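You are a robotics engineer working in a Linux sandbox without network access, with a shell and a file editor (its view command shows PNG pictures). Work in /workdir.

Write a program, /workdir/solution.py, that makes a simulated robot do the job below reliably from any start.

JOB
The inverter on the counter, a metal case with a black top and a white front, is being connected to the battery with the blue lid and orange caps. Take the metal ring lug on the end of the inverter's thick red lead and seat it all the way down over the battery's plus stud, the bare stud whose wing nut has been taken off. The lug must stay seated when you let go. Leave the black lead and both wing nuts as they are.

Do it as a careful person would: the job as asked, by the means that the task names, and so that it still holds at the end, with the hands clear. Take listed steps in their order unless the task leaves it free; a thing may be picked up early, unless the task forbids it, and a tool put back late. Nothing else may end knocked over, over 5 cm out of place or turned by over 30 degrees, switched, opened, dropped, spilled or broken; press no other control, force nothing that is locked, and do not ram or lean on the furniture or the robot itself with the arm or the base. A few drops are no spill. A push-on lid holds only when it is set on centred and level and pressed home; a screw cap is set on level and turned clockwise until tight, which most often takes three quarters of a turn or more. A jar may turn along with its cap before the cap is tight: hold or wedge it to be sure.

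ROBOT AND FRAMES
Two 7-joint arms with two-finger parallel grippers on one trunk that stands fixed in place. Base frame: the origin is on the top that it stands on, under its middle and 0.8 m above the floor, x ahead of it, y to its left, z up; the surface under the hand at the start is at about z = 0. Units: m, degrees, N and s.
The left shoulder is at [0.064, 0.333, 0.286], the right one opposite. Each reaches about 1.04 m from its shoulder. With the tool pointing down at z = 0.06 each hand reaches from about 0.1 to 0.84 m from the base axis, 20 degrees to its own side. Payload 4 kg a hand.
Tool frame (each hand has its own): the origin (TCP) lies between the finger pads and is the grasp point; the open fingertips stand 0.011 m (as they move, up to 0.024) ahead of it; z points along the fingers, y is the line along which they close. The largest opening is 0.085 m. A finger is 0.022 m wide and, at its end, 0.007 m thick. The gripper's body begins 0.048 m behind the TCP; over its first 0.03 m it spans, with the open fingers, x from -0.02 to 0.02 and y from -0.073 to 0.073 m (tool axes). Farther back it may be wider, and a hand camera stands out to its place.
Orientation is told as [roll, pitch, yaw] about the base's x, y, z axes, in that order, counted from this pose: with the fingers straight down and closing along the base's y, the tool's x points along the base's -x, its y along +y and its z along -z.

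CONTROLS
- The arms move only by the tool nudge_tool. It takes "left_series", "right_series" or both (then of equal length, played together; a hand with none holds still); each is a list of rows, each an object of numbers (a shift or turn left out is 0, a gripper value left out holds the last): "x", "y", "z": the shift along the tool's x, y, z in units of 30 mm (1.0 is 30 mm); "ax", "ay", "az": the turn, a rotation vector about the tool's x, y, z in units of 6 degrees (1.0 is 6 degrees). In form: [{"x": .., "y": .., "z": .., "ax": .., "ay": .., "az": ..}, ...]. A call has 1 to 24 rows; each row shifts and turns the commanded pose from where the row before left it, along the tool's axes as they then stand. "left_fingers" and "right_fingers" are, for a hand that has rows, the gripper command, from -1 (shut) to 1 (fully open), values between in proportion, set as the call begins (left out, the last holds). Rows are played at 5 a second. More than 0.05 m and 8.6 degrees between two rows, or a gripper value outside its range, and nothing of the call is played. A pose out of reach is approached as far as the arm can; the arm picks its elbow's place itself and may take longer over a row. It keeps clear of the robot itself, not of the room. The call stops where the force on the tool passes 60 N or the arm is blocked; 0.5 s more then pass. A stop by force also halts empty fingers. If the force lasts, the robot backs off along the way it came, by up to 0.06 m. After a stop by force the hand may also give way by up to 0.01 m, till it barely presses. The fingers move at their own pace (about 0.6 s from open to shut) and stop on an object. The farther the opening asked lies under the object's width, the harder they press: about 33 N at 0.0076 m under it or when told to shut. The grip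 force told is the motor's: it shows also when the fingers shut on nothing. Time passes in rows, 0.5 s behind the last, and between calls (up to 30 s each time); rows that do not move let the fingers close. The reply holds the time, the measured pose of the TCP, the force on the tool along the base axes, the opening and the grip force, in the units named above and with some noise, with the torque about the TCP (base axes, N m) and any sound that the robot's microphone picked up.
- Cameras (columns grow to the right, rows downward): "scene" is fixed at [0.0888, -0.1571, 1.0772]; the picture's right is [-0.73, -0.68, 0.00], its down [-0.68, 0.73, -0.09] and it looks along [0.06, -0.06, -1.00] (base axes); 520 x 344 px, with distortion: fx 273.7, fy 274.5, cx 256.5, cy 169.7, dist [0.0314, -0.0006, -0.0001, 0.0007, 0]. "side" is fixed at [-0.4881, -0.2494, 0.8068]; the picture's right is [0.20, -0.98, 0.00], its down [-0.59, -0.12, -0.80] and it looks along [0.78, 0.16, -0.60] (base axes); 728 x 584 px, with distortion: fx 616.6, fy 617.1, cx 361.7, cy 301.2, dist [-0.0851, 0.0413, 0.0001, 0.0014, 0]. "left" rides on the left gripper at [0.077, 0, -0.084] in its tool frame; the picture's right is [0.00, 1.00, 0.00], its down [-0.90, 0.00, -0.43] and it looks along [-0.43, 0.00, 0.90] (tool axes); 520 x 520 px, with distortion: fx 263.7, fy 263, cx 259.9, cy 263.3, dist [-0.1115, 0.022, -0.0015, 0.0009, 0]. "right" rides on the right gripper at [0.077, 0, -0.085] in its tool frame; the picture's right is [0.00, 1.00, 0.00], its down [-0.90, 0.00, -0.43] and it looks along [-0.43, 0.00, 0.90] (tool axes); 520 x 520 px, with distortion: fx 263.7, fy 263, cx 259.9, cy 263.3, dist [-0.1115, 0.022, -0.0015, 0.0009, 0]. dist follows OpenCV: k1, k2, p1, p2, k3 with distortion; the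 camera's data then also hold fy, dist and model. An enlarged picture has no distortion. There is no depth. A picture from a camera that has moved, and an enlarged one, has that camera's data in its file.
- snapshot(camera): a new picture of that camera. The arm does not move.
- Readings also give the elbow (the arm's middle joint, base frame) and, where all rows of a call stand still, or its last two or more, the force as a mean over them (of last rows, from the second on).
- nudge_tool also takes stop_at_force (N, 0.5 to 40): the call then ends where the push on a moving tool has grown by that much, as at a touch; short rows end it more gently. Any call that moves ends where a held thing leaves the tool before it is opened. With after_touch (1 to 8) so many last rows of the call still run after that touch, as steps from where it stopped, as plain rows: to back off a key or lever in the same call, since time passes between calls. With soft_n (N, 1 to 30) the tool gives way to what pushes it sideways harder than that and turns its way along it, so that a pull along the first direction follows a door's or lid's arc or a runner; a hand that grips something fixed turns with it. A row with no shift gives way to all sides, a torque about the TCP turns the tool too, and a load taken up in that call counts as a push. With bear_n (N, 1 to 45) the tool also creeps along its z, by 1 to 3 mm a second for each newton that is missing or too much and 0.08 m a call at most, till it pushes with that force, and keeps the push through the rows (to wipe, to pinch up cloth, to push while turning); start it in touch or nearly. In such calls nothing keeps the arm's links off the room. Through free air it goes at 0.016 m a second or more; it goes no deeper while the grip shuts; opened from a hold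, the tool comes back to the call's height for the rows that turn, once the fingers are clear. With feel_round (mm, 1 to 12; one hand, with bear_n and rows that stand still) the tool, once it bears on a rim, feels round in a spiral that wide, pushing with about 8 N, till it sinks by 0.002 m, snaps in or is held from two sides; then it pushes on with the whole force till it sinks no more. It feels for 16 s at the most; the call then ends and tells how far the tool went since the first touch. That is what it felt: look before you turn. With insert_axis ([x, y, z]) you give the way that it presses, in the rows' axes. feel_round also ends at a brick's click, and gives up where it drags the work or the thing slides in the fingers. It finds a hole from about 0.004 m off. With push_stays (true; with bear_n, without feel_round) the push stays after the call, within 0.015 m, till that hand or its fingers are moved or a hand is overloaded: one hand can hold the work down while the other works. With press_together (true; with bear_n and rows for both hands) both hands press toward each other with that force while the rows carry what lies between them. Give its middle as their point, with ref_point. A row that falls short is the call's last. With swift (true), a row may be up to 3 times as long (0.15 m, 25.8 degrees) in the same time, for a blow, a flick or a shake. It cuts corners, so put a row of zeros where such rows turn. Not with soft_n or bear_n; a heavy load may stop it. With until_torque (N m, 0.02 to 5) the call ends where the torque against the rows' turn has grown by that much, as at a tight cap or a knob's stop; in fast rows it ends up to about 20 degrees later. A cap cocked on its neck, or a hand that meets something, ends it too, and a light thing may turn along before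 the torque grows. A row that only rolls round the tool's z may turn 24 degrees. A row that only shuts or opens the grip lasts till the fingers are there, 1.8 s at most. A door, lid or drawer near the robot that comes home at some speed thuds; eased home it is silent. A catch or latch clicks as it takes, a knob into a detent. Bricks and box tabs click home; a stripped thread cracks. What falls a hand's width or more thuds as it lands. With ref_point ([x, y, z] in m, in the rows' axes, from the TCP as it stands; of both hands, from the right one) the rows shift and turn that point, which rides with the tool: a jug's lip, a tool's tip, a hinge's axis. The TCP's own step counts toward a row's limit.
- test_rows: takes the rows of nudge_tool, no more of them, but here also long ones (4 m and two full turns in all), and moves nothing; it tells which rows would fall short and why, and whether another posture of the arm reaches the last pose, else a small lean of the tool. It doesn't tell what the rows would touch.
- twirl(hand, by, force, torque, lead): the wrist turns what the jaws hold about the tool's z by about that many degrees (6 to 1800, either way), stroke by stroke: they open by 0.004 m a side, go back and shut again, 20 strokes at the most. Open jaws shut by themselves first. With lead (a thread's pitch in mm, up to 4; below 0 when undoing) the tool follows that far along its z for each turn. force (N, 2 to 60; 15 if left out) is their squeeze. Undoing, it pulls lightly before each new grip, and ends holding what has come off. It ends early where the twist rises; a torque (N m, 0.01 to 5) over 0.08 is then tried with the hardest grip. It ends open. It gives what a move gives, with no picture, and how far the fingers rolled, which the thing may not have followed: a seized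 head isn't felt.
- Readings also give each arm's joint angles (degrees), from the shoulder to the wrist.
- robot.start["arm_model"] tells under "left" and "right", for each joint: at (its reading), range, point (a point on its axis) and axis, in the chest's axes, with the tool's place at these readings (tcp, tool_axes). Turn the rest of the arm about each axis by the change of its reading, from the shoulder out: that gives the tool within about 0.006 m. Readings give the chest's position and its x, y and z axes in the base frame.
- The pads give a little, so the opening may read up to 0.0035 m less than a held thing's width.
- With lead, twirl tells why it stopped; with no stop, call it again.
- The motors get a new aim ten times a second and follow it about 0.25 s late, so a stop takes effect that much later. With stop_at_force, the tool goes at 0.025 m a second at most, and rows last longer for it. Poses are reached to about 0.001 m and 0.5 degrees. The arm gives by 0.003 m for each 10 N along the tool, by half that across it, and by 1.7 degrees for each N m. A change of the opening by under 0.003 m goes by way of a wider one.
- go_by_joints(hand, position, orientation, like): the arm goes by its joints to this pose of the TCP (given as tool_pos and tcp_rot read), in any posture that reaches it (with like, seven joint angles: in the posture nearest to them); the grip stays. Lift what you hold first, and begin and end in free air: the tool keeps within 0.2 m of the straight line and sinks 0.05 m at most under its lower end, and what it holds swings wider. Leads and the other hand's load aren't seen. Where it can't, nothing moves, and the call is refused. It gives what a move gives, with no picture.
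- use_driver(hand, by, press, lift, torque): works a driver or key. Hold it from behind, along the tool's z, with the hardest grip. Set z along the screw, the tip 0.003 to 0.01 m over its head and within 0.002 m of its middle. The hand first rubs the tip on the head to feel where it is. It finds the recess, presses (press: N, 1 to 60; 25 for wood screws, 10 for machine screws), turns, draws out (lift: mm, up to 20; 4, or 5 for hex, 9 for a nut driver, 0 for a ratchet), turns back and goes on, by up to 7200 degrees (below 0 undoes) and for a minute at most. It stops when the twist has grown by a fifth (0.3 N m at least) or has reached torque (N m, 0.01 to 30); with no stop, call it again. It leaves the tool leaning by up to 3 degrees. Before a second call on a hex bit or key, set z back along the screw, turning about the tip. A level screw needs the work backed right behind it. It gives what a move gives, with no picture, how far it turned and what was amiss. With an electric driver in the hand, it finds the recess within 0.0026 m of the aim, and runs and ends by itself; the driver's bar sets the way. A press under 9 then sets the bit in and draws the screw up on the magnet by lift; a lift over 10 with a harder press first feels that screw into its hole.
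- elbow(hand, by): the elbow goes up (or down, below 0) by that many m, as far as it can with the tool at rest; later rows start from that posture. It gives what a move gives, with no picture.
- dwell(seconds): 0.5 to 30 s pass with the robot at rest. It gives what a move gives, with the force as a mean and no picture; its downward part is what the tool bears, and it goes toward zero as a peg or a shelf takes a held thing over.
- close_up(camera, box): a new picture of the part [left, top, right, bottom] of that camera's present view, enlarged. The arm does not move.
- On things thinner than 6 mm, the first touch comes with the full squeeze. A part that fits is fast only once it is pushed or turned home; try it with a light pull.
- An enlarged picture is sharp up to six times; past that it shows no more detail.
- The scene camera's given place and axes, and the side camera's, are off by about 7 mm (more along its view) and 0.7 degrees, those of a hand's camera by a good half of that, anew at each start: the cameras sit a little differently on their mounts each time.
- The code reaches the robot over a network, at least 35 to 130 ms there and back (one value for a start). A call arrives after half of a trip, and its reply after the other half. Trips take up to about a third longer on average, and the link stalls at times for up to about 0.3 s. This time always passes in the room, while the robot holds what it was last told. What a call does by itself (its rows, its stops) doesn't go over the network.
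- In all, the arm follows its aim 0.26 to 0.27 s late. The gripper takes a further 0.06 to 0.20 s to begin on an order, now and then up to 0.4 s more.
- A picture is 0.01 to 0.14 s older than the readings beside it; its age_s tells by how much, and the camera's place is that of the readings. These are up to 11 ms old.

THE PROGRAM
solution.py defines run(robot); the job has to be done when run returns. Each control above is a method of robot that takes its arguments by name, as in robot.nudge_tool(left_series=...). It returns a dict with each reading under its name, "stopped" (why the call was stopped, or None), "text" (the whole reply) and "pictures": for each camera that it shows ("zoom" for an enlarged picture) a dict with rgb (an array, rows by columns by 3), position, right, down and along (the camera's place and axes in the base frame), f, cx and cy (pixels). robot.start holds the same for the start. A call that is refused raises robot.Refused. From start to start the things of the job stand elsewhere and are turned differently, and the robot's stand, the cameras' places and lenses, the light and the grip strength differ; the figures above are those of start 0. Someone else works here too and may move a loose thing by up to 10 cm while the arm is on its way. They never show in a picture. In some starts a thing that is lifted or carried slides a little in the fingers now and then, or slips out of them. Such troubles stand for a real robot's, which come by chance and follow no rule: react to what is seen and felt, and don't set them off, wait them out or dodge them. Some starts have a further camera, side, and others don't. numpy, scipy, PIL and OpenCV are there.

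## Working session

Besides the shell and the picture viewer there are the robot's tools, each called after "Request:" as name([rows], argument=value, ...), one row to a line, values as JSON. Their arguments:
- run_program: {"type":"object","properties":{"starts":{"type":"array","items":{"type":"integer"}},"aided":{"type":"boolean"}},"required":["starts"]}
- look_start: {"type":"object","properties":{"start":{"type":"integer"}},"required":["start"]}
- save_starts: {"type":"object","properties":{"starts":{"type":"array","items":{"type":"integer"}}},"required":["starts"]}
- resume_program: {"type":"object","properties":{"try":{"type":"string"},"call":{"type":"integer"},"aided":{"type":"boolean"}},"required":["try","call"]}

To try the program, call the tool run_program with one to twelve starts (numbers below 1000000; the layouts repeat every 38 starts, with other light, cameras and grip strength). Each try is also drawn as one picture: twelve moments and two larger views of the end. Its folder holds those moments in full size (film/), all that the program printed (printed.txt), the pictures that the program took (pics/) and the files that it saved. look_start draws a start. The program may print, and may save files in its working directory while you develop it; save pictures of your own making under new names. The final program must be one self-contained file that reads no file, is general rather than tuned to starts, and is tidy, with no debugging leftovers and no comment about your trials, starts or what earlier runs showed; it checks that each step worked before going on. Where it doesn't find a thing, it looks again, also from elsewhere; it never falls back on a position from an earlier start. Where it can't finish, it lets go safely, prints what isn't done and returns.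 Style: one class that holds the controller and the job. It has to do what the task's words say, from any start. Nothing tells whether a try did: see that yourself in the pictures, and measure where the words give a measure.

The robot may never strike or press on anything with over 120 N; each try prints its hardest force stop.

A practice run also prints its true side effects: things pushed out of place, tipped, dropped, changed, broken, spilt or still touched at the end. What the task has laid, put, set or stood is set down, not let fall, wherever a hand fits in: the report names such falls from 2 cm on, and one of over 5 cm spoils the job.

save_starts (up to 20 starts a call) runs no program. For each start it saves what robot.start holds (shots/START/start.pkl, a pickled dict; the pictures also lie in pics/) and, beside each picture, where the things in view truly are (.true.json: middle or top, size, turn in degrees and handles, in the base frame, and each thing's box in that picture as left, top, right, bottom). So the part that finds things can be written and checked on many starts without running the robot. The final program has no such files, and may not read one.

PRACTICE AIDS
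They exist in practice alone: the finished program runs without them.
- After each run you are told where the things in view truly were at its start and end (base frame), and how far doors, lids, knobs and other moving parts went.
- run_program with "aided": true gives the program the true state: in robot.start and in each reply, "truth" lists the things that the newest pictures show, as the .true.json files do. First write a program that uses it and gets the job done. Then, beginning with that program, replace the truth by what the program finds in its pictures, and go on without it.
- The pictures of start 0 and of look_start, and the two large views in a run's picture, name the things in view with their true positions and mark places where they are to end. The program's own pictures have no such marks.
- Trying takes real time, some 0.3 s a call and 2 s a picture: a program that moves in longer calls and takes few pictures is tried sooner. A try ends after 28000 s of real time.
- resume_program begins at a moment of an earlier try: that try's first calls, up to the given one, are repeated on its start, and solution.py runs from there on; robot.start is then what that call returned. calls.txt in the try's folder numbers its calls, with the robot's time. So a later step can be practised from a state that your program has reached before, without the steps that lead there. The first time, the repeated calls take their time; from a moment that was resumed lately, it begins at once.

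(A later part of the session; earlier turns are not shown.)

View /workdir/runs/051_start15/film.png

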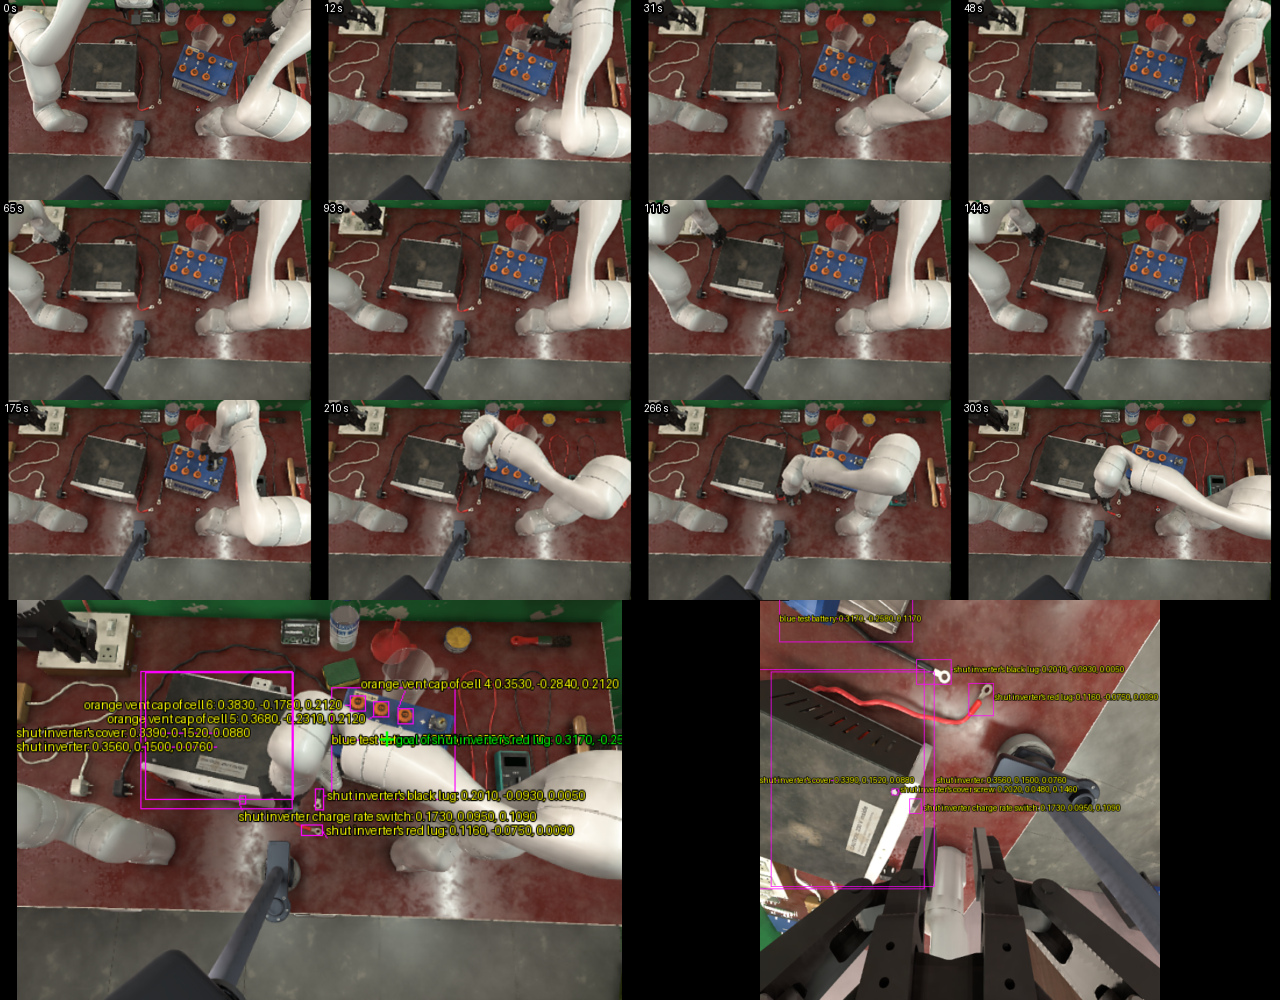

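```bash
cd /workdir; wc -l dev/main.py; sed -n 1,330p dev/main.py
```

```text
984 dev/main.py
"""Seats the ring lug of the inverter's red lead on the battery's plus stud.

A pose is [x, y, z, heading, pitch, roll] in metres and degrees. A hand's heading is the way its
camera stands out and a lug's is the way its ring points; a lug's place is the middle of the ring's
upper face. The battery and the inverter each have a place and a heading only.
"""
import itertools
import re
from types import SimpleNamespace

import cv2
import numpy as np
from scipy.optimize import differential_evolution, least_squares
from scipy.spatial.transform import Rotation

# The robot.
SHOULDER = {"left": np.array([0.06, 0.33, 0.286]), "right": np.array([0.06, -0.33, 0.286])}
OTHER = {"left": "right", "right": "left"}
FINGERS_DOWN = np.diag([1.0, -1.0, -1.0])
FINGERTIP = 0.0235
WRIST = 0.31
HAND_BALLS = np.array(  # x, y, z and radius in the tool frame
    [(x * a, y * b, z, r) for a in (-1, 1) for b in (-1, 1) for x, y, z, r in (
        (0.007, 0.015, 0.019, 0.005), (0.005, 0.020, -0.005, 0.008), (0.009, 0.035, -0.030, 0.011),
        (0.009, 0.045, -0.050, 0.012), (0.009, 0.054, -0.070, 0.012), (0.009, 0.035, -0.090, 0.022))]
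    + [(0.085, 0, -0.098, 0.019), (0.060, 0, -0.110, 0.018), (-0.038, 0, -0.102, 0.025)]
    + [(0.058, y, -0.153, 0.021) for y in (-0.03, 0, 0.03)]
    + [(0, 0, -z, 0.04 if z < 0.2 else 0.048) for z in np.arange(0.11, 0.34, 0.03)])

# The things of the job, each in its own frame.
LID_TOP, CAP_TOP, POST_TOP, STUD_TOP, INVERTER_TOP = 0.203, 0.223, 0.2165, 0.234, 0.149
CAPS = [(u, v) for u in (-0.015, 0.04, 0.095) for v in (-0.042, 0.042)]
PLUS, MINUS = (-0.098, -0.05), (-0.098, 0.05)
BATTERY = SimpleNamespace(half=(0.136, 0.086), middle=0, push_height=0.203, lift=0)
INVERTER = SimpleNamespace(half=(0.136, 0.157), middle=0.029, push_height=0.126, lift=0.4)
TIP_RADIUS = 0.0035
LEAD_EXIT, LEAD_BEND = (0.165, -0.12, 0.04), (0.165, -0.22)
LEAD_LENGTH = 0.435
RING_RADIUS, HOLE_RADIUS, RING_THICKNESS = 0.0095, 0.00475, 0.003
SLEEVE = np.array([-0.0325, 0, 0.0022])
SLEEVE_RADIUS = 0.0052

# Heights of the TCP, the slack wanted in the lead, and how far a thing may be eased to get it.
TRAVEL, SURVEY = 0.31, 0.42
SLACK, MAX_SHIFT, MAX_TURN = 0.025, 0.044, 20
ATTEMPTS = 5


class Setback(Exception):
    """A step did not work; the job is taken up again from what is then seen."""


class LugJob:
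    def __init__(self, robot):
        self.robot = robot
        self.state = robot.start
        self.heading, self.mount, self.mount_error = {}, {}, {}
        for hand in SHOULDER:
            place = np.array(self.state[hand + "_tool_pos"])
            twist = self.state[hand + "_joint angles"][6] * self.state["arm_model"][hand]["axis"][6][2]
            self.heading[hand] = self.azimuth(hand, place) + twist
            axes, camera = self.tool_axes(self.pose(hand)), self.state["pictures"][hand]
            self.mount[hand] = axes.T @ (camera["position"] - place), axes.T @ self.camera_axes(camera)
        self.battery = self.inverter = self.stud = self.hand = None
        self.eased = {"battery": np.zeros(3), "inverter": np.zeros(3)}
        self.trail = []
        self.threaded = self.snapped = False

    # ---------------------------------------------------------------- geometry

    @staticmethod
    def wrap(angle):
        return (angle + 180) % 360 - 180

    @staticmethod
    def ramp(value, zero, one):
        return np.clip((value - zero) / (one - zero), 0, 1)

    @staticmethod
    def direction(angle):
        return np.array([np.cos(np.radians(angle)), np.sin(np.radians(angle)), 0])

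    @staticmethod
    def bearing(vector):
        return np.degrees(np.arctan2(vector[..., 1], vector[..., 0]))

    @staticmethod
    def axes(pose):
        return Rotation.from_euler("ZYX", np.asarray(pose)[..., 3:], degrees=True).as_matrix()

    def tool_axes(self, pose):
        return self.axes(pose) @ FINGERS_DOWN

    def as_pose(self, place, axes, near):
        """The pose with these axes, its heading taken within half a turn of `near`."""
        heading, pitch, roll = Rotation.from_matrix(axes).as_euler("ZYX", degrees=True)
        return np.array([*place, near + self.wrap(heading - near), pitch, roll])

    def point_on(self, thing, u, v, z=0.0):
        return np.array([thing[0], thing[1], z]) + u * self.direction(thing[2]) + v * self.direction(thing[2] + 90)

    def azimuth(self, hand, place):
        return self.bearing(place[..., :3] - SHOULDER[hand])

    def wrist(self, pose):
        return pose[..., :3] + WRIST * self.axes(pose)[..., 2]

    def upright(self, hand, place, z, twist):
        """Fingers down over a place, the wrist turned by `twist` from the middle of its range."""
        return np.array([place[0], place[1], z, self.azimuth(hand, place) + twist, 0, 0])

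    # ---------------------------------------------------------------- moving

    def call(self, control, **arguments):
        """Uses a control, and listens for the ring snapping home or popping off."""
        reply = getattr(self.robot, control)(**arguments)
        for sound in re.findall(r"\b(snap|pop)\b", reply["text"]):
            self.snapped = sound == "snap"
        return reply

    def pose(self, hand):
        turned = Rotation.from_euler("xyz", self.state[hand + "_tcp_rot"], degrees=True).as_matrix()
        pose = self.as_pose(self.state[hand + "_tool_pos"], turned @ np.diag([-1, -1, 1]), self.heading[hand])
        self.heading[hand] = pose[3]
        return pose

    def rows(self, start, goal, step):
        change = abs(goal - start)
        count = int(max(np.linalg.norm(change[:3]) / step, change[3:].sum() / 7.5)) + 1
        poses = np.linspace(start, goal, count + 1)
        back = self.tool_axes(poses).transpose(0, 2, 1)
        shifts = np.einsum("nij,nj->ni", back[:-1], np.diff(poses[:, :3], axis=0)) / 0.03
        turns = Rotation.from_matrix(back[:-1] @ self.tool_axes(poses[1:])).as_rotvec(degrees=True) / 6
        return [dict(zip(("x", "y", "z", "ax", "ay", "az"), row)) for row in np.hstack([shifts, turns]).tolist()]

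    def play(self, hand, rows, **options):
        """Plays rows and tells whether they were stopped."""
        for first in range(0, len(rows), 22):
            self.state = self.call("nudge_tool", **{hand + "_series": rows[first:first + 22]}, **options)
            self.pose(hand)
            if self.state["stopped"]:
                return True
        return False

    def move(self, hand, goal, step=0.035, within=0.003, **options):
        """A straight move through free air, repeated from the measured pose till it is there."""
        for _ in range(6):
            if self.play(hand, self.rows(self.pose(hand), goal, step) + [{}], **options):
                raise Setback(f"the {hand} hand was stopped: {self.state['stopped']}")
            error = self.pose(hand) - goal
            if np.linalg.norm(error[:3]) < within and abs(error[3:]).max() < 1.5:
                return
        if np.linalg.norm(error[:3]) > 0.01 or abs(error[3:]).max() > 5:
            raise Setback(f"the {hand} hand does not reach its pose")

    def shifted(self, hand, shift):
        return self.pose(hand) + np.r_[shift, 0, 0, 0]

    def feel(self, hand, goal, force, step=0.002):
        """Goes slowly towards the goal and tells whether it met something."""
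        return self.play(hand, self.rows(self.pose(hand), goal, step), stop_at_force=force)

    def sink(self, hand, goal, force, step=0.002):
        """Sinks to the goal in short steps that each steer back over it; tells whether it met something."""
        free = self.state[hand + "_ft_force"][2]
        for _ in range(int((self.pose(hand)[2] - goal[2]) / step) + 3):
            height = self.pose(hand)[2]
            if height < goal[2] + 0.0007:
                break
            if self.feel(hand, np.r_[goal[:2], max(goal[2], height - step), goal[3:]], force, 0.001) \
                    or self.state[hand + "_ft_force"][2] > free + force + 2:
                return True
        return False

    def grip(self, hand, gap):
        self.play(hand, [{}] * 4, **{hand + "_fingers": gap / 0.0425 - 1})

    def holding(self, hand):
        return 0.006 < self.state[hand + "_finger_gap"] < 0.015 and self.state[hand + "_finger_force"] > 5

    def travel(self, hand, goal):
        """Up out of the work, across and down."""
        start = self.pose(hand)
        if start[2] < TRAVEL - 0.03:
            self.move(hand, self.shifted(hand, [0, 0, TRAVEL - 0.02 - start[2]]))
        if goal[2] < TRAVEL - 0.03:
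            self.move(hand, np.r_[goal[:2], TRAVEL - 0.02, goal[3:]])
        self.move(hand, goal)

    def make_room(self, hand, places):
        """Parks the other hand in front of its shoulder, swung aside as far as these places need."""
        idle = OTHER[hand]
        side = np.sign(SHOULDER[idle][1])

        def room(spot):
            return min(np.linalg.norm(spot[:2] - place[:2]) for place in places)

        if room(self.pose(idle)) < 0.3 or abs(self.pose(idle)[1] - SHOULDER[idle][1]) > 0.33 or self.pose(idle)[2] < 0.4 \
                or self.pose(idle)[1] * side < 0.3:
            spots = [SHOULDER[idle] + 0.3 * self.direction(side * angle) for angle in range(0, 106, 15)]
            spot = max(spots, key=lambda spot: min(room(spot), 0.3))
            self.travel(idle, self.upright(idle, spot, SURVEY + 0.02, 0))

    def hover(self, place, z, hand=None):
        """Brings a hand, the best placed one unless told, upright over a place."""
        hand = hand or min(SHOULDER, key=lambda h: abs(np.linalg.norm((place - SHOULDER[h])[:2]) - 0.3))
        self.make_room(hand, [place])
        offset = (place - SHOULDER[hand]) * [1, 1, 0]
        reach = np.linalg.norm(offset)
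        spot = SHOULDER[hand] + offset / reach * np.clip(reach, 0.17, np.sqrt(0.715 ** 2 - (z + 0.024) ** 2))
        twist = 0 if reach > 0.25 else 90 * np.sign(self.pose(hand)[3] - self.azimuth(hand, self.pose(hand)))
        self.travel(hand, self.upright(hand, spot, z, twist))
        return hand

    # ---------------------------------------------------------------- pictures

    @staticmethod
    def camera_axes(picture):
        return np.array([picture["right"], picture["down"], picture["along"]], float).T

    def view(self, picture, hand=None):
        """A picture with its camera, corrected for what is known of the mount's error."""
        error = self.mount_error.get(hand, np.zeros(6))
        axes = self.camera_axes(picture)
        u, _, vt = np.linalg.svd(axes)
        return SimpleNamespace(
            rgb=np.float32(picture["rgb"]), on_hand=hand is not None, place=picture["position"] + axes @ error[:3],
            axes=u @ vt @ Rotation.from_rotvec(error[3:], degrees=True).as_matrix(),
            focal=np.array([picture["f"], picture.get("fy", picture["f"])]),
            centre=np.array([picture["cx"], picture["cy"]]), dist=picture.get("dist", np.zeros(5)))

    @staticmethod
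    def project(view, points):
        local = (points - view.place) @ view.axes
        x, y = np.moveaxis(np.clip(local[..., :2] / np.maximum(local[..., 2:], 1e-6), -1.6, 1.6), -1, 0)
        k1, k2, p1, p2, k3 = view.dist
        r2 = x * x + y * y
        radial = 1 + r2 * (k1 + r2 * (k2 + r2 * k3))
        bent = [x * radial + 2 * p1 * x * y + p2 * (r2 + 2 * x * x), y * radial + p1 * (r2 + 2 * y * y) + 2 * p2 * x * y]
        return np.stack(bent, -1) * view.focal + view.centre

    def sample(self, view, image, points):
        """What an image of this view holds at a two-dimensional array of points."""
        return cv2.remap(image, np.float32(self.project(view, points)), None, cv2.INTER_LINEAR,
                         borderMode=cv2.BORDER_REPLICATE)

    def in_sight(self, view, points):
        pixels, local = self.project(view, points), (points - view.place) @ view.axes
        inside = ((pixels >= 0) & (pixels <= np.array(view.rgb.shape[1::-1]) - 1)).all(-1)
        return inside & (local[..., 1] < 0.14 * local[..., 2]) if view.on_hand else inside

    def look(self, hand, target=None, radius=None):
        """A picture from a hand: the whole view, or enlarged to this radius round a target."""
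        if target is None:
            return self.view(self.call("snapshot", camera=hand)["pictures"][hand], hand)
        pose, (offset, turn) = self.pose(hand), self.mount[hand]
        camera = self.view(self.robot.start["pictures"][hand])
        camera.place, camera.axes = pose[:3] + self.tool_axes(pose) @ offset, self.tool_axes(pose) @ turn
        size = np.array(camera.rgb.shape[1::-1])
        half = np.clip(camera.focal[0] * radius / ((target - camera.place) @ camera.axes[:, 2]), 40, size.min() / 2)
        middle = np.clip(self.project(camera, target), half, size - half)
        box = np.r_[middle - half, middle + half].astype(int).tolist()
        return self.view(self.call("close_up", camera=hand, box=box)["pictures"]["zoom"], hand)

    @staticmethod
    def grid(half, cell):
        return np.meshgrid(*(np.arange(-round(h / cell), round(h / cell) + 1) * cell for h in np.broadcast_to(half, 2)))

    def colours(self, rgb, level):
        r, g, b = np.moveaxis(rgb + 4, -1, 0)
        red, warm, hue = (r - g) / (r + g), (r - b) / (r + b), (g - b) / np.maximum(r - b, 1)
        neutral, bright = self.ramp(abs(red), 0.14, 0.06) * self.ramp(abs(warm), 0.25, 0.15), (r + g + b) / 3 / level
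        return dict(blue=self.ramp(-warm, 0.06, 0.18) * self.ramp(b / g, 1.08, 1.2),
                    orange=self.ramp(warm, 0.14, 0.28) * self.ramp(hue, 0.18, 0.3) * self.ramp(hue, 0.8, 0.65),
                    brass=self.ramp(warm, 0.15, 0.3) * self.ramp(hue, 0.4, 0.55),
                    dark=neutral * self.ramp(bright, 1.6, 1.2), white=neutral * self.ramp(bright, 1.4, 1.9))

    def match(self, views, pattern, size, centre, half, cell, headings):
        """The best place and heading, and its score, of a pattern of colours in a level plane."""
        x, y = self.grid(np.add(half, size), cell)
        plane = np.stack([x, y, 0 * x], -1) + centre
        seen = [self.in_sight(view, plane) for view in views]
        colours = [self.colours(self.sample(view, view.rgb, plane), np.median(view.rgb.mean(2))) for view in views]
        maps = {name: np.float32(sum(c[name] * s for c, s in zip(colours, seen)) / np.maximum(sum(seen), 1))
                for name in colours[0]}
        x, y = self.grid(size, cell)
        found = []
        for heading in headings:
            cos, sin, _ = self.direction(heading)
            scores = sum(cv2.matchTemplate(maps[name], np.float32(weights), cv2.TM_CCORR)
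                         for name, weights in pattern(cos * x + sin * y, cos * y - sin * x).items())
            _, score, _, (column, row) = cv2.minMaxLoc(scores)
            found.append((np.r_[plane[row + len(x) // 2, column + len(x) // 2, :2], heading], score))
        return max(found, key=lambda f: f[1])

    @staticmethod
    def battery_pattern(u, v):
        caps = np.min([np.hypot(u - a, v - b) for a, b in CAPS], 0) < 0.0165
        lid = (abs(u) < 0.13) & (abs(v) < 0.085) & ~caps
        rim = (abs(u) < 0.15) & (abs(v) < 0.105) & ~lid & ~caps
        caps, lid, rim = (part / part.sum() for part in (caps, lid, rim))
        return dict(blue=0.5 * lid - 0.25 * rim, orange=0.5 * (caps - lid))

    @staticmethod
    def inverter_pattern(u, v):
        case = (abs(u) < 0.136) & (abs(v) < 0.157)
        rim = (abs(u) < 0.166) & (abs(v) < 0.187) & ~case
        top, front, rim = (part / part.sum() for part in (case & (u > -0.107), case & (u <= -0.107), rim))
        return dict(dark=0.7 * (top - rim) - 0.2 * front, white=0.3 * (front - top) - 0.2 * rim)

    @staticmethod
    def fit(score, start, spread, rounds=70):
        """The pose within `spread` of `start` that scores best, and its score."""
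        bounds = np.stack([np.subtract(start, spread), np.add(start, spread)], 1)
        best = differential_evolution(lambda poses: -score(poses.T), bounds, x0=start, popsize=25, maxiter=rounds,
                                      tol=0, seed=0, polish=False, vectorized=True, updating="deferred")
        return best.x, -best.fun

    def placed(self, poses, points):
        return poses[:, None, :3] + np.einsum("nij,pj->npi", self.axes(poses), points)

    def lug_likeness(self, view, poses):
        """How well each pose shows a red sleeve that ends in a bare neck and ring, from 0 to 1."""
        if not hasattr(view, "features"):
            r, g, _ = np.moveaxis(view.rgb + 6, -1, 0)
            view.features = np.float32(np.dstack([(r - g) / np.median(r), (r - g) / (r + g), np.log(g)]))
        along, turn = np.linspace(-0.044, -0.021, 6), np.radians(np.linspace(-135, 135, 10))
        circle = np.stack([np.cos(turn), np.sin(turn), 0 * turn], 1)
        parts = [[(u, v, SLEEVE[2]) for u in along for v in (-0.003, 0.003)],
                 [(u, 0.0085, SLEEVE[2]) for u in along], [(u, -0.0085, SLEEVE[2]) for u in along],
```

```bash
cd /workdir; sed -n 330,680p dev/main.py
```

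```text
                 [(u, 0.0085, SLEEVE[2]) for u in along], [(u, -0.0085, SLEEVE[2]) for u in along],
                 [(u, v, 0) for u in (-0.008, -0.0115, -0.015) for v in (-0.0025, 0.0025)],
                 0.0071 * circle, 0.0025 * circle[::2], 0.0125 * circle]
        values = self.sample(view, view.features, self.placed(poses, np.vstack(parts)))
        sleeve, left, right, neck, ring, hole, outside = (
            part.mean(1).T for part in np.split(values, np.cumsum([len(p) for p in parts[:-1]]), axis=1))
        scale = np.maximum(sleeve[0], 0.3)
        ridge, end = (sleeve[0] - np.maximum(left[0], right[0])) / scale, (sleeve[0] - neck[0]) / scale
        bare, shine = np.minimum(hole[1], outside[1]) - ring[1], ring[2] - np.maximum(hole[2], outside[2])

        def soft(value, scale):
            return np.tanh(np.maximum(value, 0) / scale)

        return soft(ridge, 0.4) * soft(end - 0.2, 0.5) * soft(sleeve[0] - 0.25, 0.5) * (
            0.25 + 0.35 * soft(bare, 0.1) + 0.4 * soft(shine, 0.4))

    @staticmethod
    def circle(count):
        turn = (np.arange(count) + 0.5) * 2 * np.pi / count
        return np.stack([np.cos(turn), np.sin(turn), 0 * turn], 1)

    def edge_step(self, view, poses, edge, normal, probes):
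        """The step in colour across each point of an edge, from 0 to 1."""
        steps = []
        for probe in probes:
            inner, outer = (self.sample(view, view.rgb, self.placed(poses, edge + side * probe * normal))
                            for side in (-1, 1))
            steps.append(np.linalg.norm(inner - outer, axis=2))
        return np.mean([step / (step + 25) for step in steps], 0)

    def mottle(self, view, poses, points):
        """How unevenly a face is coloured, from 0 to 1."""
        face = self.sample(view, view.rgb, self.placed(poses, points))
        spread = np.linalg.norm(face - face.mean(1, keepdims=True), axis=2)
        return (spread / (spread + 60)).mean(1)

    def ring_outline(self, view, poses, probes, width=1.0):
        """How well the picture's edges follow the ring's, from 0 to 1, over this width of it."""
        circle = self.circle(36)
        outer = circle[(circle[:, 0] > -0.75) & (2 * RING_RADIUS * abs(circle[:, 1]) < width)]
        edge, normal = np.vstack([HOLE_RADIUS * circle, RING_RADIUS * outer]), np.vstack([-circle, outer])
        upper, lower = (self.edge_step(view, poses, edge - [0, 0, z], normal, probes) for z in (0, RING_THICKNESS))
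        sight = np.einsum("nij,ni->nj", self.axes(poses), view.place - poses[:, :3])
        wall = self.ramp(RING_THICKNESS * (sight @ normal.T) / abs(sight[:, 2:]), min(probes), 2 * min(probes))
        return (upper + 0.5 * (lower - 0.3) * wall).mean(1) - 0.5 * self.mottle(view, poses, edge - 0.001 * normal)

    def stud_outline(self, view, places):
        """How well each place shows the stud's round tip on its brass shank, from 0 to 1."""
        poses, circle = np.c_[places, np.tile([STUD_TOP, 0, 0, 0], (len(places), 1))], self.circle(30)
        tip = self.edge_step(view, poses, TIP_RADIUS * circle, circle, (0.00015, 0.0004, 0.0008)).mean(1)
        shank = self.placed(poses, np.vstack([0.003 * circle[::3] - [0, 0, z] for z in (0.005, 0.012)]))
        brass = self.colours(self.sample(view, view.rgb, shank), 1)["brass"].mean(1)
        return (tip - 0.7 * self.mottle(view, poses, 0.75 * TIP_RADIUS * circle)) * self.ramp(brass, -0.1, 0.25)

    # ---------------------------------------------------------------- finding the things

    def locate(self, name, pattern, size, z, known=None):
        """Finds a large thing in the wide views, then measures it from straight above."""
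        views = None if known is not None else [
            self.view(self.call("snapshot", camera="scene")["pictures"]["scene"]), *map(self.look, SHOULDER)]
        for spot in ([0.35, -0.15, 0], [0.35, 0.15, 0], [0.3, -0.45, 0], [0.3, 0.3, 0], [0.5, 0, 0]):
            if views:
                known, _ = self.match(views, pattern, size, [0.55, 0, z], (0.45, 0.8), 0.008, range(0, 360, 6))
            hand = self.hover(np.r_[known[:2], z], SURVEY)
            above = [self.look(hand)]
            known, _ = self.match(above, pattern, size, [*known[:2], z], 0.12, 0.005, range(0, 360, 4))
            known, score = self.match(above, pattern, size, [*known[:2], z], 0.012, 0.0015,
                                      known[2] + np.arange(-5, 5, 0.5))
            self.note(name, known, score)
            if score > 0.45:
                return known
            views = (views or []) + [self.look(self.hover(np.array(spot), SURVEY))]
        raise Setback(f"the {name} was not found")

    def find_battery(self):
        self.battery = self.locate("battery", self.battery_pattern, 0.19, CAP_TOP - 0.008, self.battery)
        self.stud = self.point_on(self.battery, *PLUS, STUD_TOP)

    def find_inverter(self):
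        self.inverter = self.locate("inverter", self.inverter_pattern, 0.26, INVERTER_TOP, self.inverter)

    def spot_stud(self, view, near, half, needed=False):
        """The middle of the stud's tip, or None if no stud shows there."""
        places = np.stack(self.grid(half, 0.0006), -1).reshape(-1, 2) + near[:2]
        place = places[self.stud_outline(view, places).argmax()]
        place, score = self.fit(lambda places: self.stud_outline(view, places), place, 0.001, 20)
        self.note("stud", place, score)
        if score < 0.35 and needed:
            raise Setback("the plus stud is not where it was")
        return np.r_[place, STUD_TOP] if score > 0.35 else None

    def calibrate(self, hand):
        """Looks at the stud from all round, which tells its place and how the camera sits."""
        self.make_room(hand, [self.stud])
        self.grip(hand, 0.06)
        if hand in self.mount_error:
            self.hover(self.stud, TRAVEL - 0.02, hand)
            self.stud = self.spot_stud(self.look(hand, self.stud, 0.03), self.stud, 0.018, True)
            return
        sightings = []
        for twist, z, back in ((-110, 0.29, 0.02), (-110, 0.38, 0), (0, 0.29, 0.06), (0, 0.29, 0),
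                               (110, 0.38, 0), (110, 0.29, 0.02)):
            pose = self.upright(hand, self.stud, z, twist)
            pose[:3] -= back * self.direction(pose[3])
            if self.strain(hand, pose[None])[0] < 1:
                self.travel(hand, pose)
                view = self.look(hand, self.stud, 0.03)
                tip = self.spot_stud(view, self.stud, 0.018)
                if tip is not None:
                    sightings.append((view.place, view.axes, (tip - view.place) @ view.axes))
        if len(sightings) < 4:
            raise Setback("the plus stud was not seen from enough sides")

        def misfit(unknown):
            turn, misses = Rotation.from_rotvec(unknown[3:6], degrees=True), []
            for place, axes, ray in sightings:
                origin, way = place + axes @ unknown[:3], axes @ turn.apply(ray)
                misses += list((origin + way * (STUD_TOP - origin[2]) / way[2])[:2] - unknown[6:])
            return np.r_[np.array(misses) / 0.00015, unknown[:3] / 0.003, unknown[3:6] / 0.3]

        best = least_squares(misfit, np.r_[np.zeros(6), self.stud[:2]], x_scale=[0.003] * 3 + [0.3] * 3 + [0.003] * 2)
        self.note("mount", best.x, best.fun)
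        if abs(best.fun[:-6]).max() > 6:
            raise Setback("the views of the plus stud disagree")
        self.mount_error[hand], self.stud = best.x[:6], np.r_[best.x[6:], STUD_TOP]

    def lug_candidates(self, view, z):
        """Poses at this height that look like the lug, the likeliest first."""
        x, y = self.grid(0.25, 0.002)
        plane = np.stack([x, y, 0 * x], -1) + [*view.place[:2], z + SLEEVE[2]]
        red = self.sample(view, view.rgb[..., 0] - view.rgb[..., 1], plane)
        ridge = cv2.morphologyEx(red, cv2.MORPH_TOPHAT, cv2.getStructuringElement(cv2.MORPH_ELLIPSE, (11, 11)))
        ridge *= self.in_sight(view, plane) & (self.lead_needed(plane) < LEAD_LENGTH + 0.06)
        sleeves = plane.reshape(-1, 3)[np.argsort(-ridge, axis=None)[:1500]]
        poses = [np.c_[sleeves - self.axes([0, 0, 0, heading, 0, 0]) @ SLEEVE, np.tile([heading, 0, 0], (len(sleeves), 1))]
                 for heading in range(0, 360, 10)]
        scores = np.concatenate([self.lug_likeness(view, batch) for batch in poses])
        poses, found = np.vstack(poses), []
        while scores.max() > 0.15 and len(found) < 3:
            found.append((poses[scores.argmax()], scores.max()))
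            scores[np.linalg.norm(poses[:, :3] - found[-1][0][:3], axis=1) < 0.025] = 0
        return found

    def fit_lug(self, views, start, spread):
        def score(poses):
            return np.mean([self.lug_likeness(view, poses) + self.ring_outline(view, poses, [0.0007])
                            for view in views], 0) / 2 - 0.02 * ((poses[:, 4:] / 15) ** 2).sum(1)

        return self.fit(score, start, spread)

    def find_lug(self):
        """Searches the counter beside the inverter, then farther off and on top of the things."""
        side = np.sign((self.battery[:2] - self.inverter[:2]) @ self.direction(self.inverter[2] + 90)[:2])
        spots = [self.point_on(self.inverter, u, side * v) for u, v in (
            (-0.16, 0.24), (0.02, 0.25), (-0.18, 0.12), (-0.14, 0.36), (0.16, 0.28))]
        spots += [self.point_on(self.battery, 0, 0), self.point_on(self.inverter, 0, side * 0.08)]
        tried = []
        for spot in spots:
            hand = self.hover(spot, TRAVEL + 0.03)
            self.grip(hand, 0.085)
            wide = self.look(hand)
            found = [(pose, score) for z in (0.003, INVERTER_TOP + 0.003, LID_TOP + 0.008)
                     for pose, score in self.lug_candidates(wide, z) if abs(self.floor(pose[:3]) - z) < 0.03]
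            self.note("candidates", found, 0)
            for pose, _ in sorted(found, key=lambda f: -f[1])[:2]:
                if all(np.linalg.norm(pose[:3] - other[:3]) > 0.02 for other in tried):
                    lug, score = self.inspect(pose)
                    self.note("lug", lug, score)
                    if score > 0.42:
                        return lug
                    tried.append(pose)
        raise Setback("the red lug was not found")

    def inspect(self, guess, hand=None):
        """Measures a likely lug in two enlarged pictures taken side by side."""
        middle = guess[:3] + self.axes(guess) @ SLEEVE / 2
        hand = self.hover(middle, max(TRAVEL, guess[2] + 0.14), hand)
        above, views = self.pose(hand), []
        for side in (-1, 1):
            self.move(hand, above + np.r_[side * 0.035 * self.direction(above[3] + 90), 0, 0, 0])
            views.append(self.look(hand, middle, 0.07))
        lug, _ = self.fit(lambda poses: np.mean([self.lug_likeness(view, poses) for view in views], 0),
                          guess + [0, 0, 0.008, 0, 0, 0], [0.015, 0.015, 0.016, 25, 1, 1])
        return self.fit_lug(views, lug, [0.003, 0.003, 0.008, 10, 25, 25])

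    # ---------------------------------------------------------------- planning

    def obstacles(self):
        """Upright blocks with rounded corners: place and heading, half sizes, rounding and top."""
        def block(thing, u, v, *rest):
            return (np.r_[self.point_on(thing, u, v)[:2], thing[2]], *rest)

        return [block(self.inverter, -0.004, 0, (0.14, 0.157), 0, INVERTER_TOP + 0.003),
                block(self.inverter, 0.165, -0.08, (0.03, 0.04), 0, 0.115),
                block(self.battery, 0, 0, (0.136, 0.086), 0, LID_TOP),
                block(self.battery, 0.04, 0, (0.055, 0.042), 0.0165, CAP_TOP),
                block(self.battery, *MINUS, (0, 0), 0.02, 0.24),
                (np.zeros(3), (0, 0), 0.06, 0.11), (np.zeros(3), (0, 0), 0.02, 1)] + [
                    (shoulder * [1, 1, 0], (0, 0), 0.048, 0.34) for shoulder in SHOULDER.values()]

    def floor(self, place):
        """The height of what a thing at this place lies on."""
        return max([top for top, gap in self.gaps(place) if gap < 0.003], default=0)

    def gaps(self, points):
        for thing, half, rounding, top in self.obstacles():
            local = (points - self.point_on(thing, 0, 0)) @ self.axes([0, 0, 0, thing[2], 0, 0])
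            yield top, np.linalg.norm(np.maximum(abs(local[..., :2]) - half, 0), axis=-1) - rounding

    def clearance(self, poses):
        """How far the hand keeps from the room at each pose; its fingertips may rest on a top."""
        balls = self.placed(poses, HAND_BALLS[:, :3] @ FINGERS_DOWN)
        lift = np.where(HAND_BALLS[:, 2] > 0, 0.02, 0)
        gaps = [np.hypot(np.maximum(gap, 0), np.maximum(balls[..., 2] + lift - top, 0))
                for top, gap in self.gaps(balls)]
        return (np.min(gaps, 0) - HAND_BALLS[:, 3]).min(1)

    def strain(self, hand, poses):
        """How near each pose is to the ends of the arm's and the wrist's range; 1 is at an end."""
        wrist = self.wrist(poses)
        stretch, twist = np.linalg.norm(wrist - SHOULDER[hand], axis=1), poses[:, 3] - self.azimuth(hand, wrist)
        return np.max([0 * twist, (0.3 - stretch) / 0.05, (stretch - 0.68) / 0.05, (abs(twist) - 130) / 68], 0)

    def lead_needed(self, places):
        return np.linalg.norm(places - self.point_on(self.inverter, *LEAD_EXIT), axis=-1)

    def relative(self, pose, lug):
        """The lug's pose as seen from a hand's."""
        return self.as_pose((lug[:3] - pose[:3]) @ self.axes(pose), self.axes(pose).T @ self.axes(lug), 0)

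    def holding_pose(self, lug, hold, near):
        """The hand's pose that puts the held lug at the pose `lug`; `hold` is the lug in the hand."""
        axes = self.axes(lug) @ self.axes(hold).T
        return self.as_pose(lug[:3] - axes @ hold[:3], axes, near)

    def route(self, grasp, hold, heading, turn):
        """Poses from the grasp up, over to where the lead is slack, and on to just short of the stud."""
        exit_point = self.point_on(self.inverter, *LEAD_EXIT)
        way = (self.stud - exit_point) * [1, 1, 0]
        short = self.holding_pose(np.r_[self.stud + [0, 0, 0.012] - 0.05 * self.direction(heading + turn),
                                        heading + turn, 0, 0], hold, grasp[3] + turn)
        slack = short + [0, 0, 0.016, 0, 0, 0]
        slack[:3] -= way * max(0, 1 - 0.33 / np.linalg.norm(way))
        free, top = grasp + [0, 0, 0.03, 0, 0, 0], np.r_[grasp[:2], slack[2], grasp[3:]]
        for _ in range(12):
            if self.lead_needed(top[:3] - [0, 0, 0.02]) > LEAD_LENGTH - 0.105:
                top[:2] += 0.08 * (self.point_on(self.inverter, *LEAD_BEND) - top[:3])[:2]
        return np.array([grasp, free, top, slack, short])

    def grasps(self, lug, hands):
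        """Ways to pick the lug up and bring it to the stud, the easiest first."""
        sleeve = lug[:3] + self.axes(lug) @ SLEEVE
        exit_point = self.point_on(self.inverter, *LEAD_EXIT)
        run = self.bearing(self.stud - exit_point)
        wound = self.wrap(lug[3] - self.bearing(sleeve - exit_point)) + self.wrap(self.bearing(sleeve - exit_point) - run)
        spare = LEAD_LENGTH - self.lead_needed(self.stud - [0, 0, 0.015])
        bends = [bend for bend in (0, -15, 15, -30, 30, -45, 45, -60, 60) if abs(bend) < 16 + 750 * max(spare, 0)]
        natural = np.clip(wound / 4, min(bends) / 2, max(bends) / 2)
        shapes = []
        for flip, skew, pitch, roll in itertools.product(
                (0, 180), (0, -15, 15, -30, 30, -45, 45), (0, -10, 10, -20, 20, -30, 30), (0, -6, 6, -12, 12)):
            grasp = np.r_[0, 0, 0, lug[3] + skew + flip, pitch, roll]
            tips = self.axes(grasp)
            sink = FINGERTIP - (SLEEVE_RADIUS - 0.011 * abs(tips[2, 0]) - 0.012 * abs(tips[2, 1])) / tips[2, 2]
            middle = np.array([np.clip(0.00025 * pitch, -0.006, 0.006), 0, 0])
            middle[2] = -sink - middle[0] * tips[2, 0] / tips[2, 2]
            grasp[:3] = sleeve - tips @ middle
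            cost = (skew / 25) ** 2 + (pitch / 17) ** 2 + (roll / 5) ** 2 + flip / 180 * (2 + max(pitch, 0) / 6)
            shapes.append((cost, grasp, lug[3] + skew, skew))
        room = self.clearance(np.array([shape[1] for shape in shapes]))
        hands = [hand for hand in hands if self.strain(hand, self.upright(hand, self.stud, 0.38, 0)[None])[0] < 1]
        plans = []
        for (cost, grasp, heading, skew), gap in sorted(zip(shapes, room), key=lambda s: s[0][0]):
            if gap < 0.004 or (len(plans) > 30 and cost > sorted(plan.cost for plan in plans)[30]):
                continue
            held = np.r_[sleeve, heading, 0, 0]
            held[:3] -= self.axes(held) @ SLEEVE
            hold = self.relative(grasp, held)
            for hand, way in itertools.product(hands, (0, -360)):
                start = grasp.copy()
                centred = self.azimuth(hand, self.wrist(grasp))
                start[3] = centred + (grasp[3] - centred) % 360 + way
                if self.strain(hand, start[None])[0] > 1:
                    continue
                options = []
                for bend, loop in itertools.product(bends, (0, -360, 360)):
                    turn = bend + loop - wound - skew
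                    if abs(turn) < 270:
                        route = self.route(start, hold, heading, turn)
                        poses = np.vstack([np.linspace(a, b, 6) for a, b in zip(route, route[1:])])
                        strain = self.strain(hand, poses).max()
                        if strain < 1:
                            strain = max(strain, self.strain(hand, route[-1:] + [0, 0, 0, 0, 10, 0])[0])
                            options.append((cost + ((bend - natural) / 40) ** 2 + abs(loop) / 150 + strain ** 2, turn, poses))
                if options:
                    total, turn, poses = min(options, key=lambda option: option[0])
                    gap = self.clearance(poses).min()
                    if gap > 0.004:
                        plans.append(SimpleNamespace(cost=total + 4 * self.ramp(gap, 0.022, 0.004) ** 2, hand=hand, gap=gap,
                                                     grasp=start, hold=hold, heading=heading, turn=turn, skew=skew))
        return sorted(plans, key=lambda plan: plan.cost)

    def can_follow(self, hand, poses):
        """Asks the robot whether the hand could pass through these poses."""
        poses, rows = [self.pose(hand), *poses], []
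        for start, goal in zip(poses, poses[1:]):
            parts = np.linspace(start, goal, int(abs(goal - start)[3] / 60) + 2)
            for a, b in zip(parts, parts[1:]):
                back = self.tool_axes(a).T
                turn = Rotation.from_matrix(back @ self.tool_axes(b)).as_rotvec(degrees=True) / 6
                rows.append(dict(zip(("x", "y", "z", "ax", "ay", "az"), [*(back @ (b - a)[:3] / 0.03).tolist(), *turn.tolist()])))
        reply = self.call("test_rows", **{hand + "_series": rows})
        if reply.get(hand + " hand would fall short"): self.note("test", reply["text"], 0)
        return not reply.get(hand + " hand would fall short")

    # ---------------------------------------------------------------- the job

    def plan_grasp(self, lug):
        """Chooses a hand, measures the lug with that hand's camera and picks a grasp that the arm can follow."""
        for hand in dict.fromkeys(plan.hand for plan in self.grasps(lug, SHOULDER)):
            self.calibrate(hand)
            lug, score = self.inspect(lug, hand)
            self.note("lug", lug, score)
            if score < 0.4:
                raise Setback("the lug is no longer where it was")
            self.make_room(hand, [lug, self.stud, (lug[:3] + self.stud) / 2])
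            for plan in self.grasps(lug, [hand])[:20]:
                route = self.route(plan.grasp, plan.hold, plan.heading, plan.turn)
                if self.can_follow(hand, [route[2], route[1], *route]):
                    self.note("plan", vars(plan), 0)
                    return plan, lug
        raise Setback("there is no room to grasp the lug")

    def pick_up(self, plan, lug):
        """Grasps the lug by its sleeve, moving up towards the ring where the lead is in the way."""
        hand = plan.hand
        self.travel(hand, self.route(plan.grasp, plan.hold, plan.heading, plan.turn)[2])
        self.grip(hand, 0.022 + 0.025 * np.tan(np.radians(abs(plan.skew))))
        self.move(hand, plan.grasp + [0, 0, 0.06, 0, 0, 0], stop_at_force=12)
        view = self.look(hand, lug[:3] + self.axes(lug) @ SLEEVE / 2, 0.045)
        seen, _ = self.fit(lambda poses: self.lug_likeness(view, poses), lug, [0.012, 0.012, 0.0002, 15, 1, 1])
        seen, score = self.fit_lug([view], seen, [0.003, 0.003, 0.0005, 8, 8, 15])
        self.note("close lug", seen, score)
        if score < 0.35:
            raise Setback("the lug is no longer where it was")
        sleeve = seen[:3] + self.axes(seen) @ SLEEVE
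        plan.grasp[:2] += (sleeve - lug[:3] - self.axes(lug) @ SLEEVE)[:2]
        for ahead in (0, 0.006, 0.011):
            grasp = plan.grasp + np.r_[ahead * self.direction(seen[3]), 0, 0, 0]
            self.move(hand, grasp + [0, 0, 0.05, 0, 0, 0], within=0.001)
            self.sink(hand, grasp + [0, 0, 0.008, 0, 0, 0], 3, 0.014)
```

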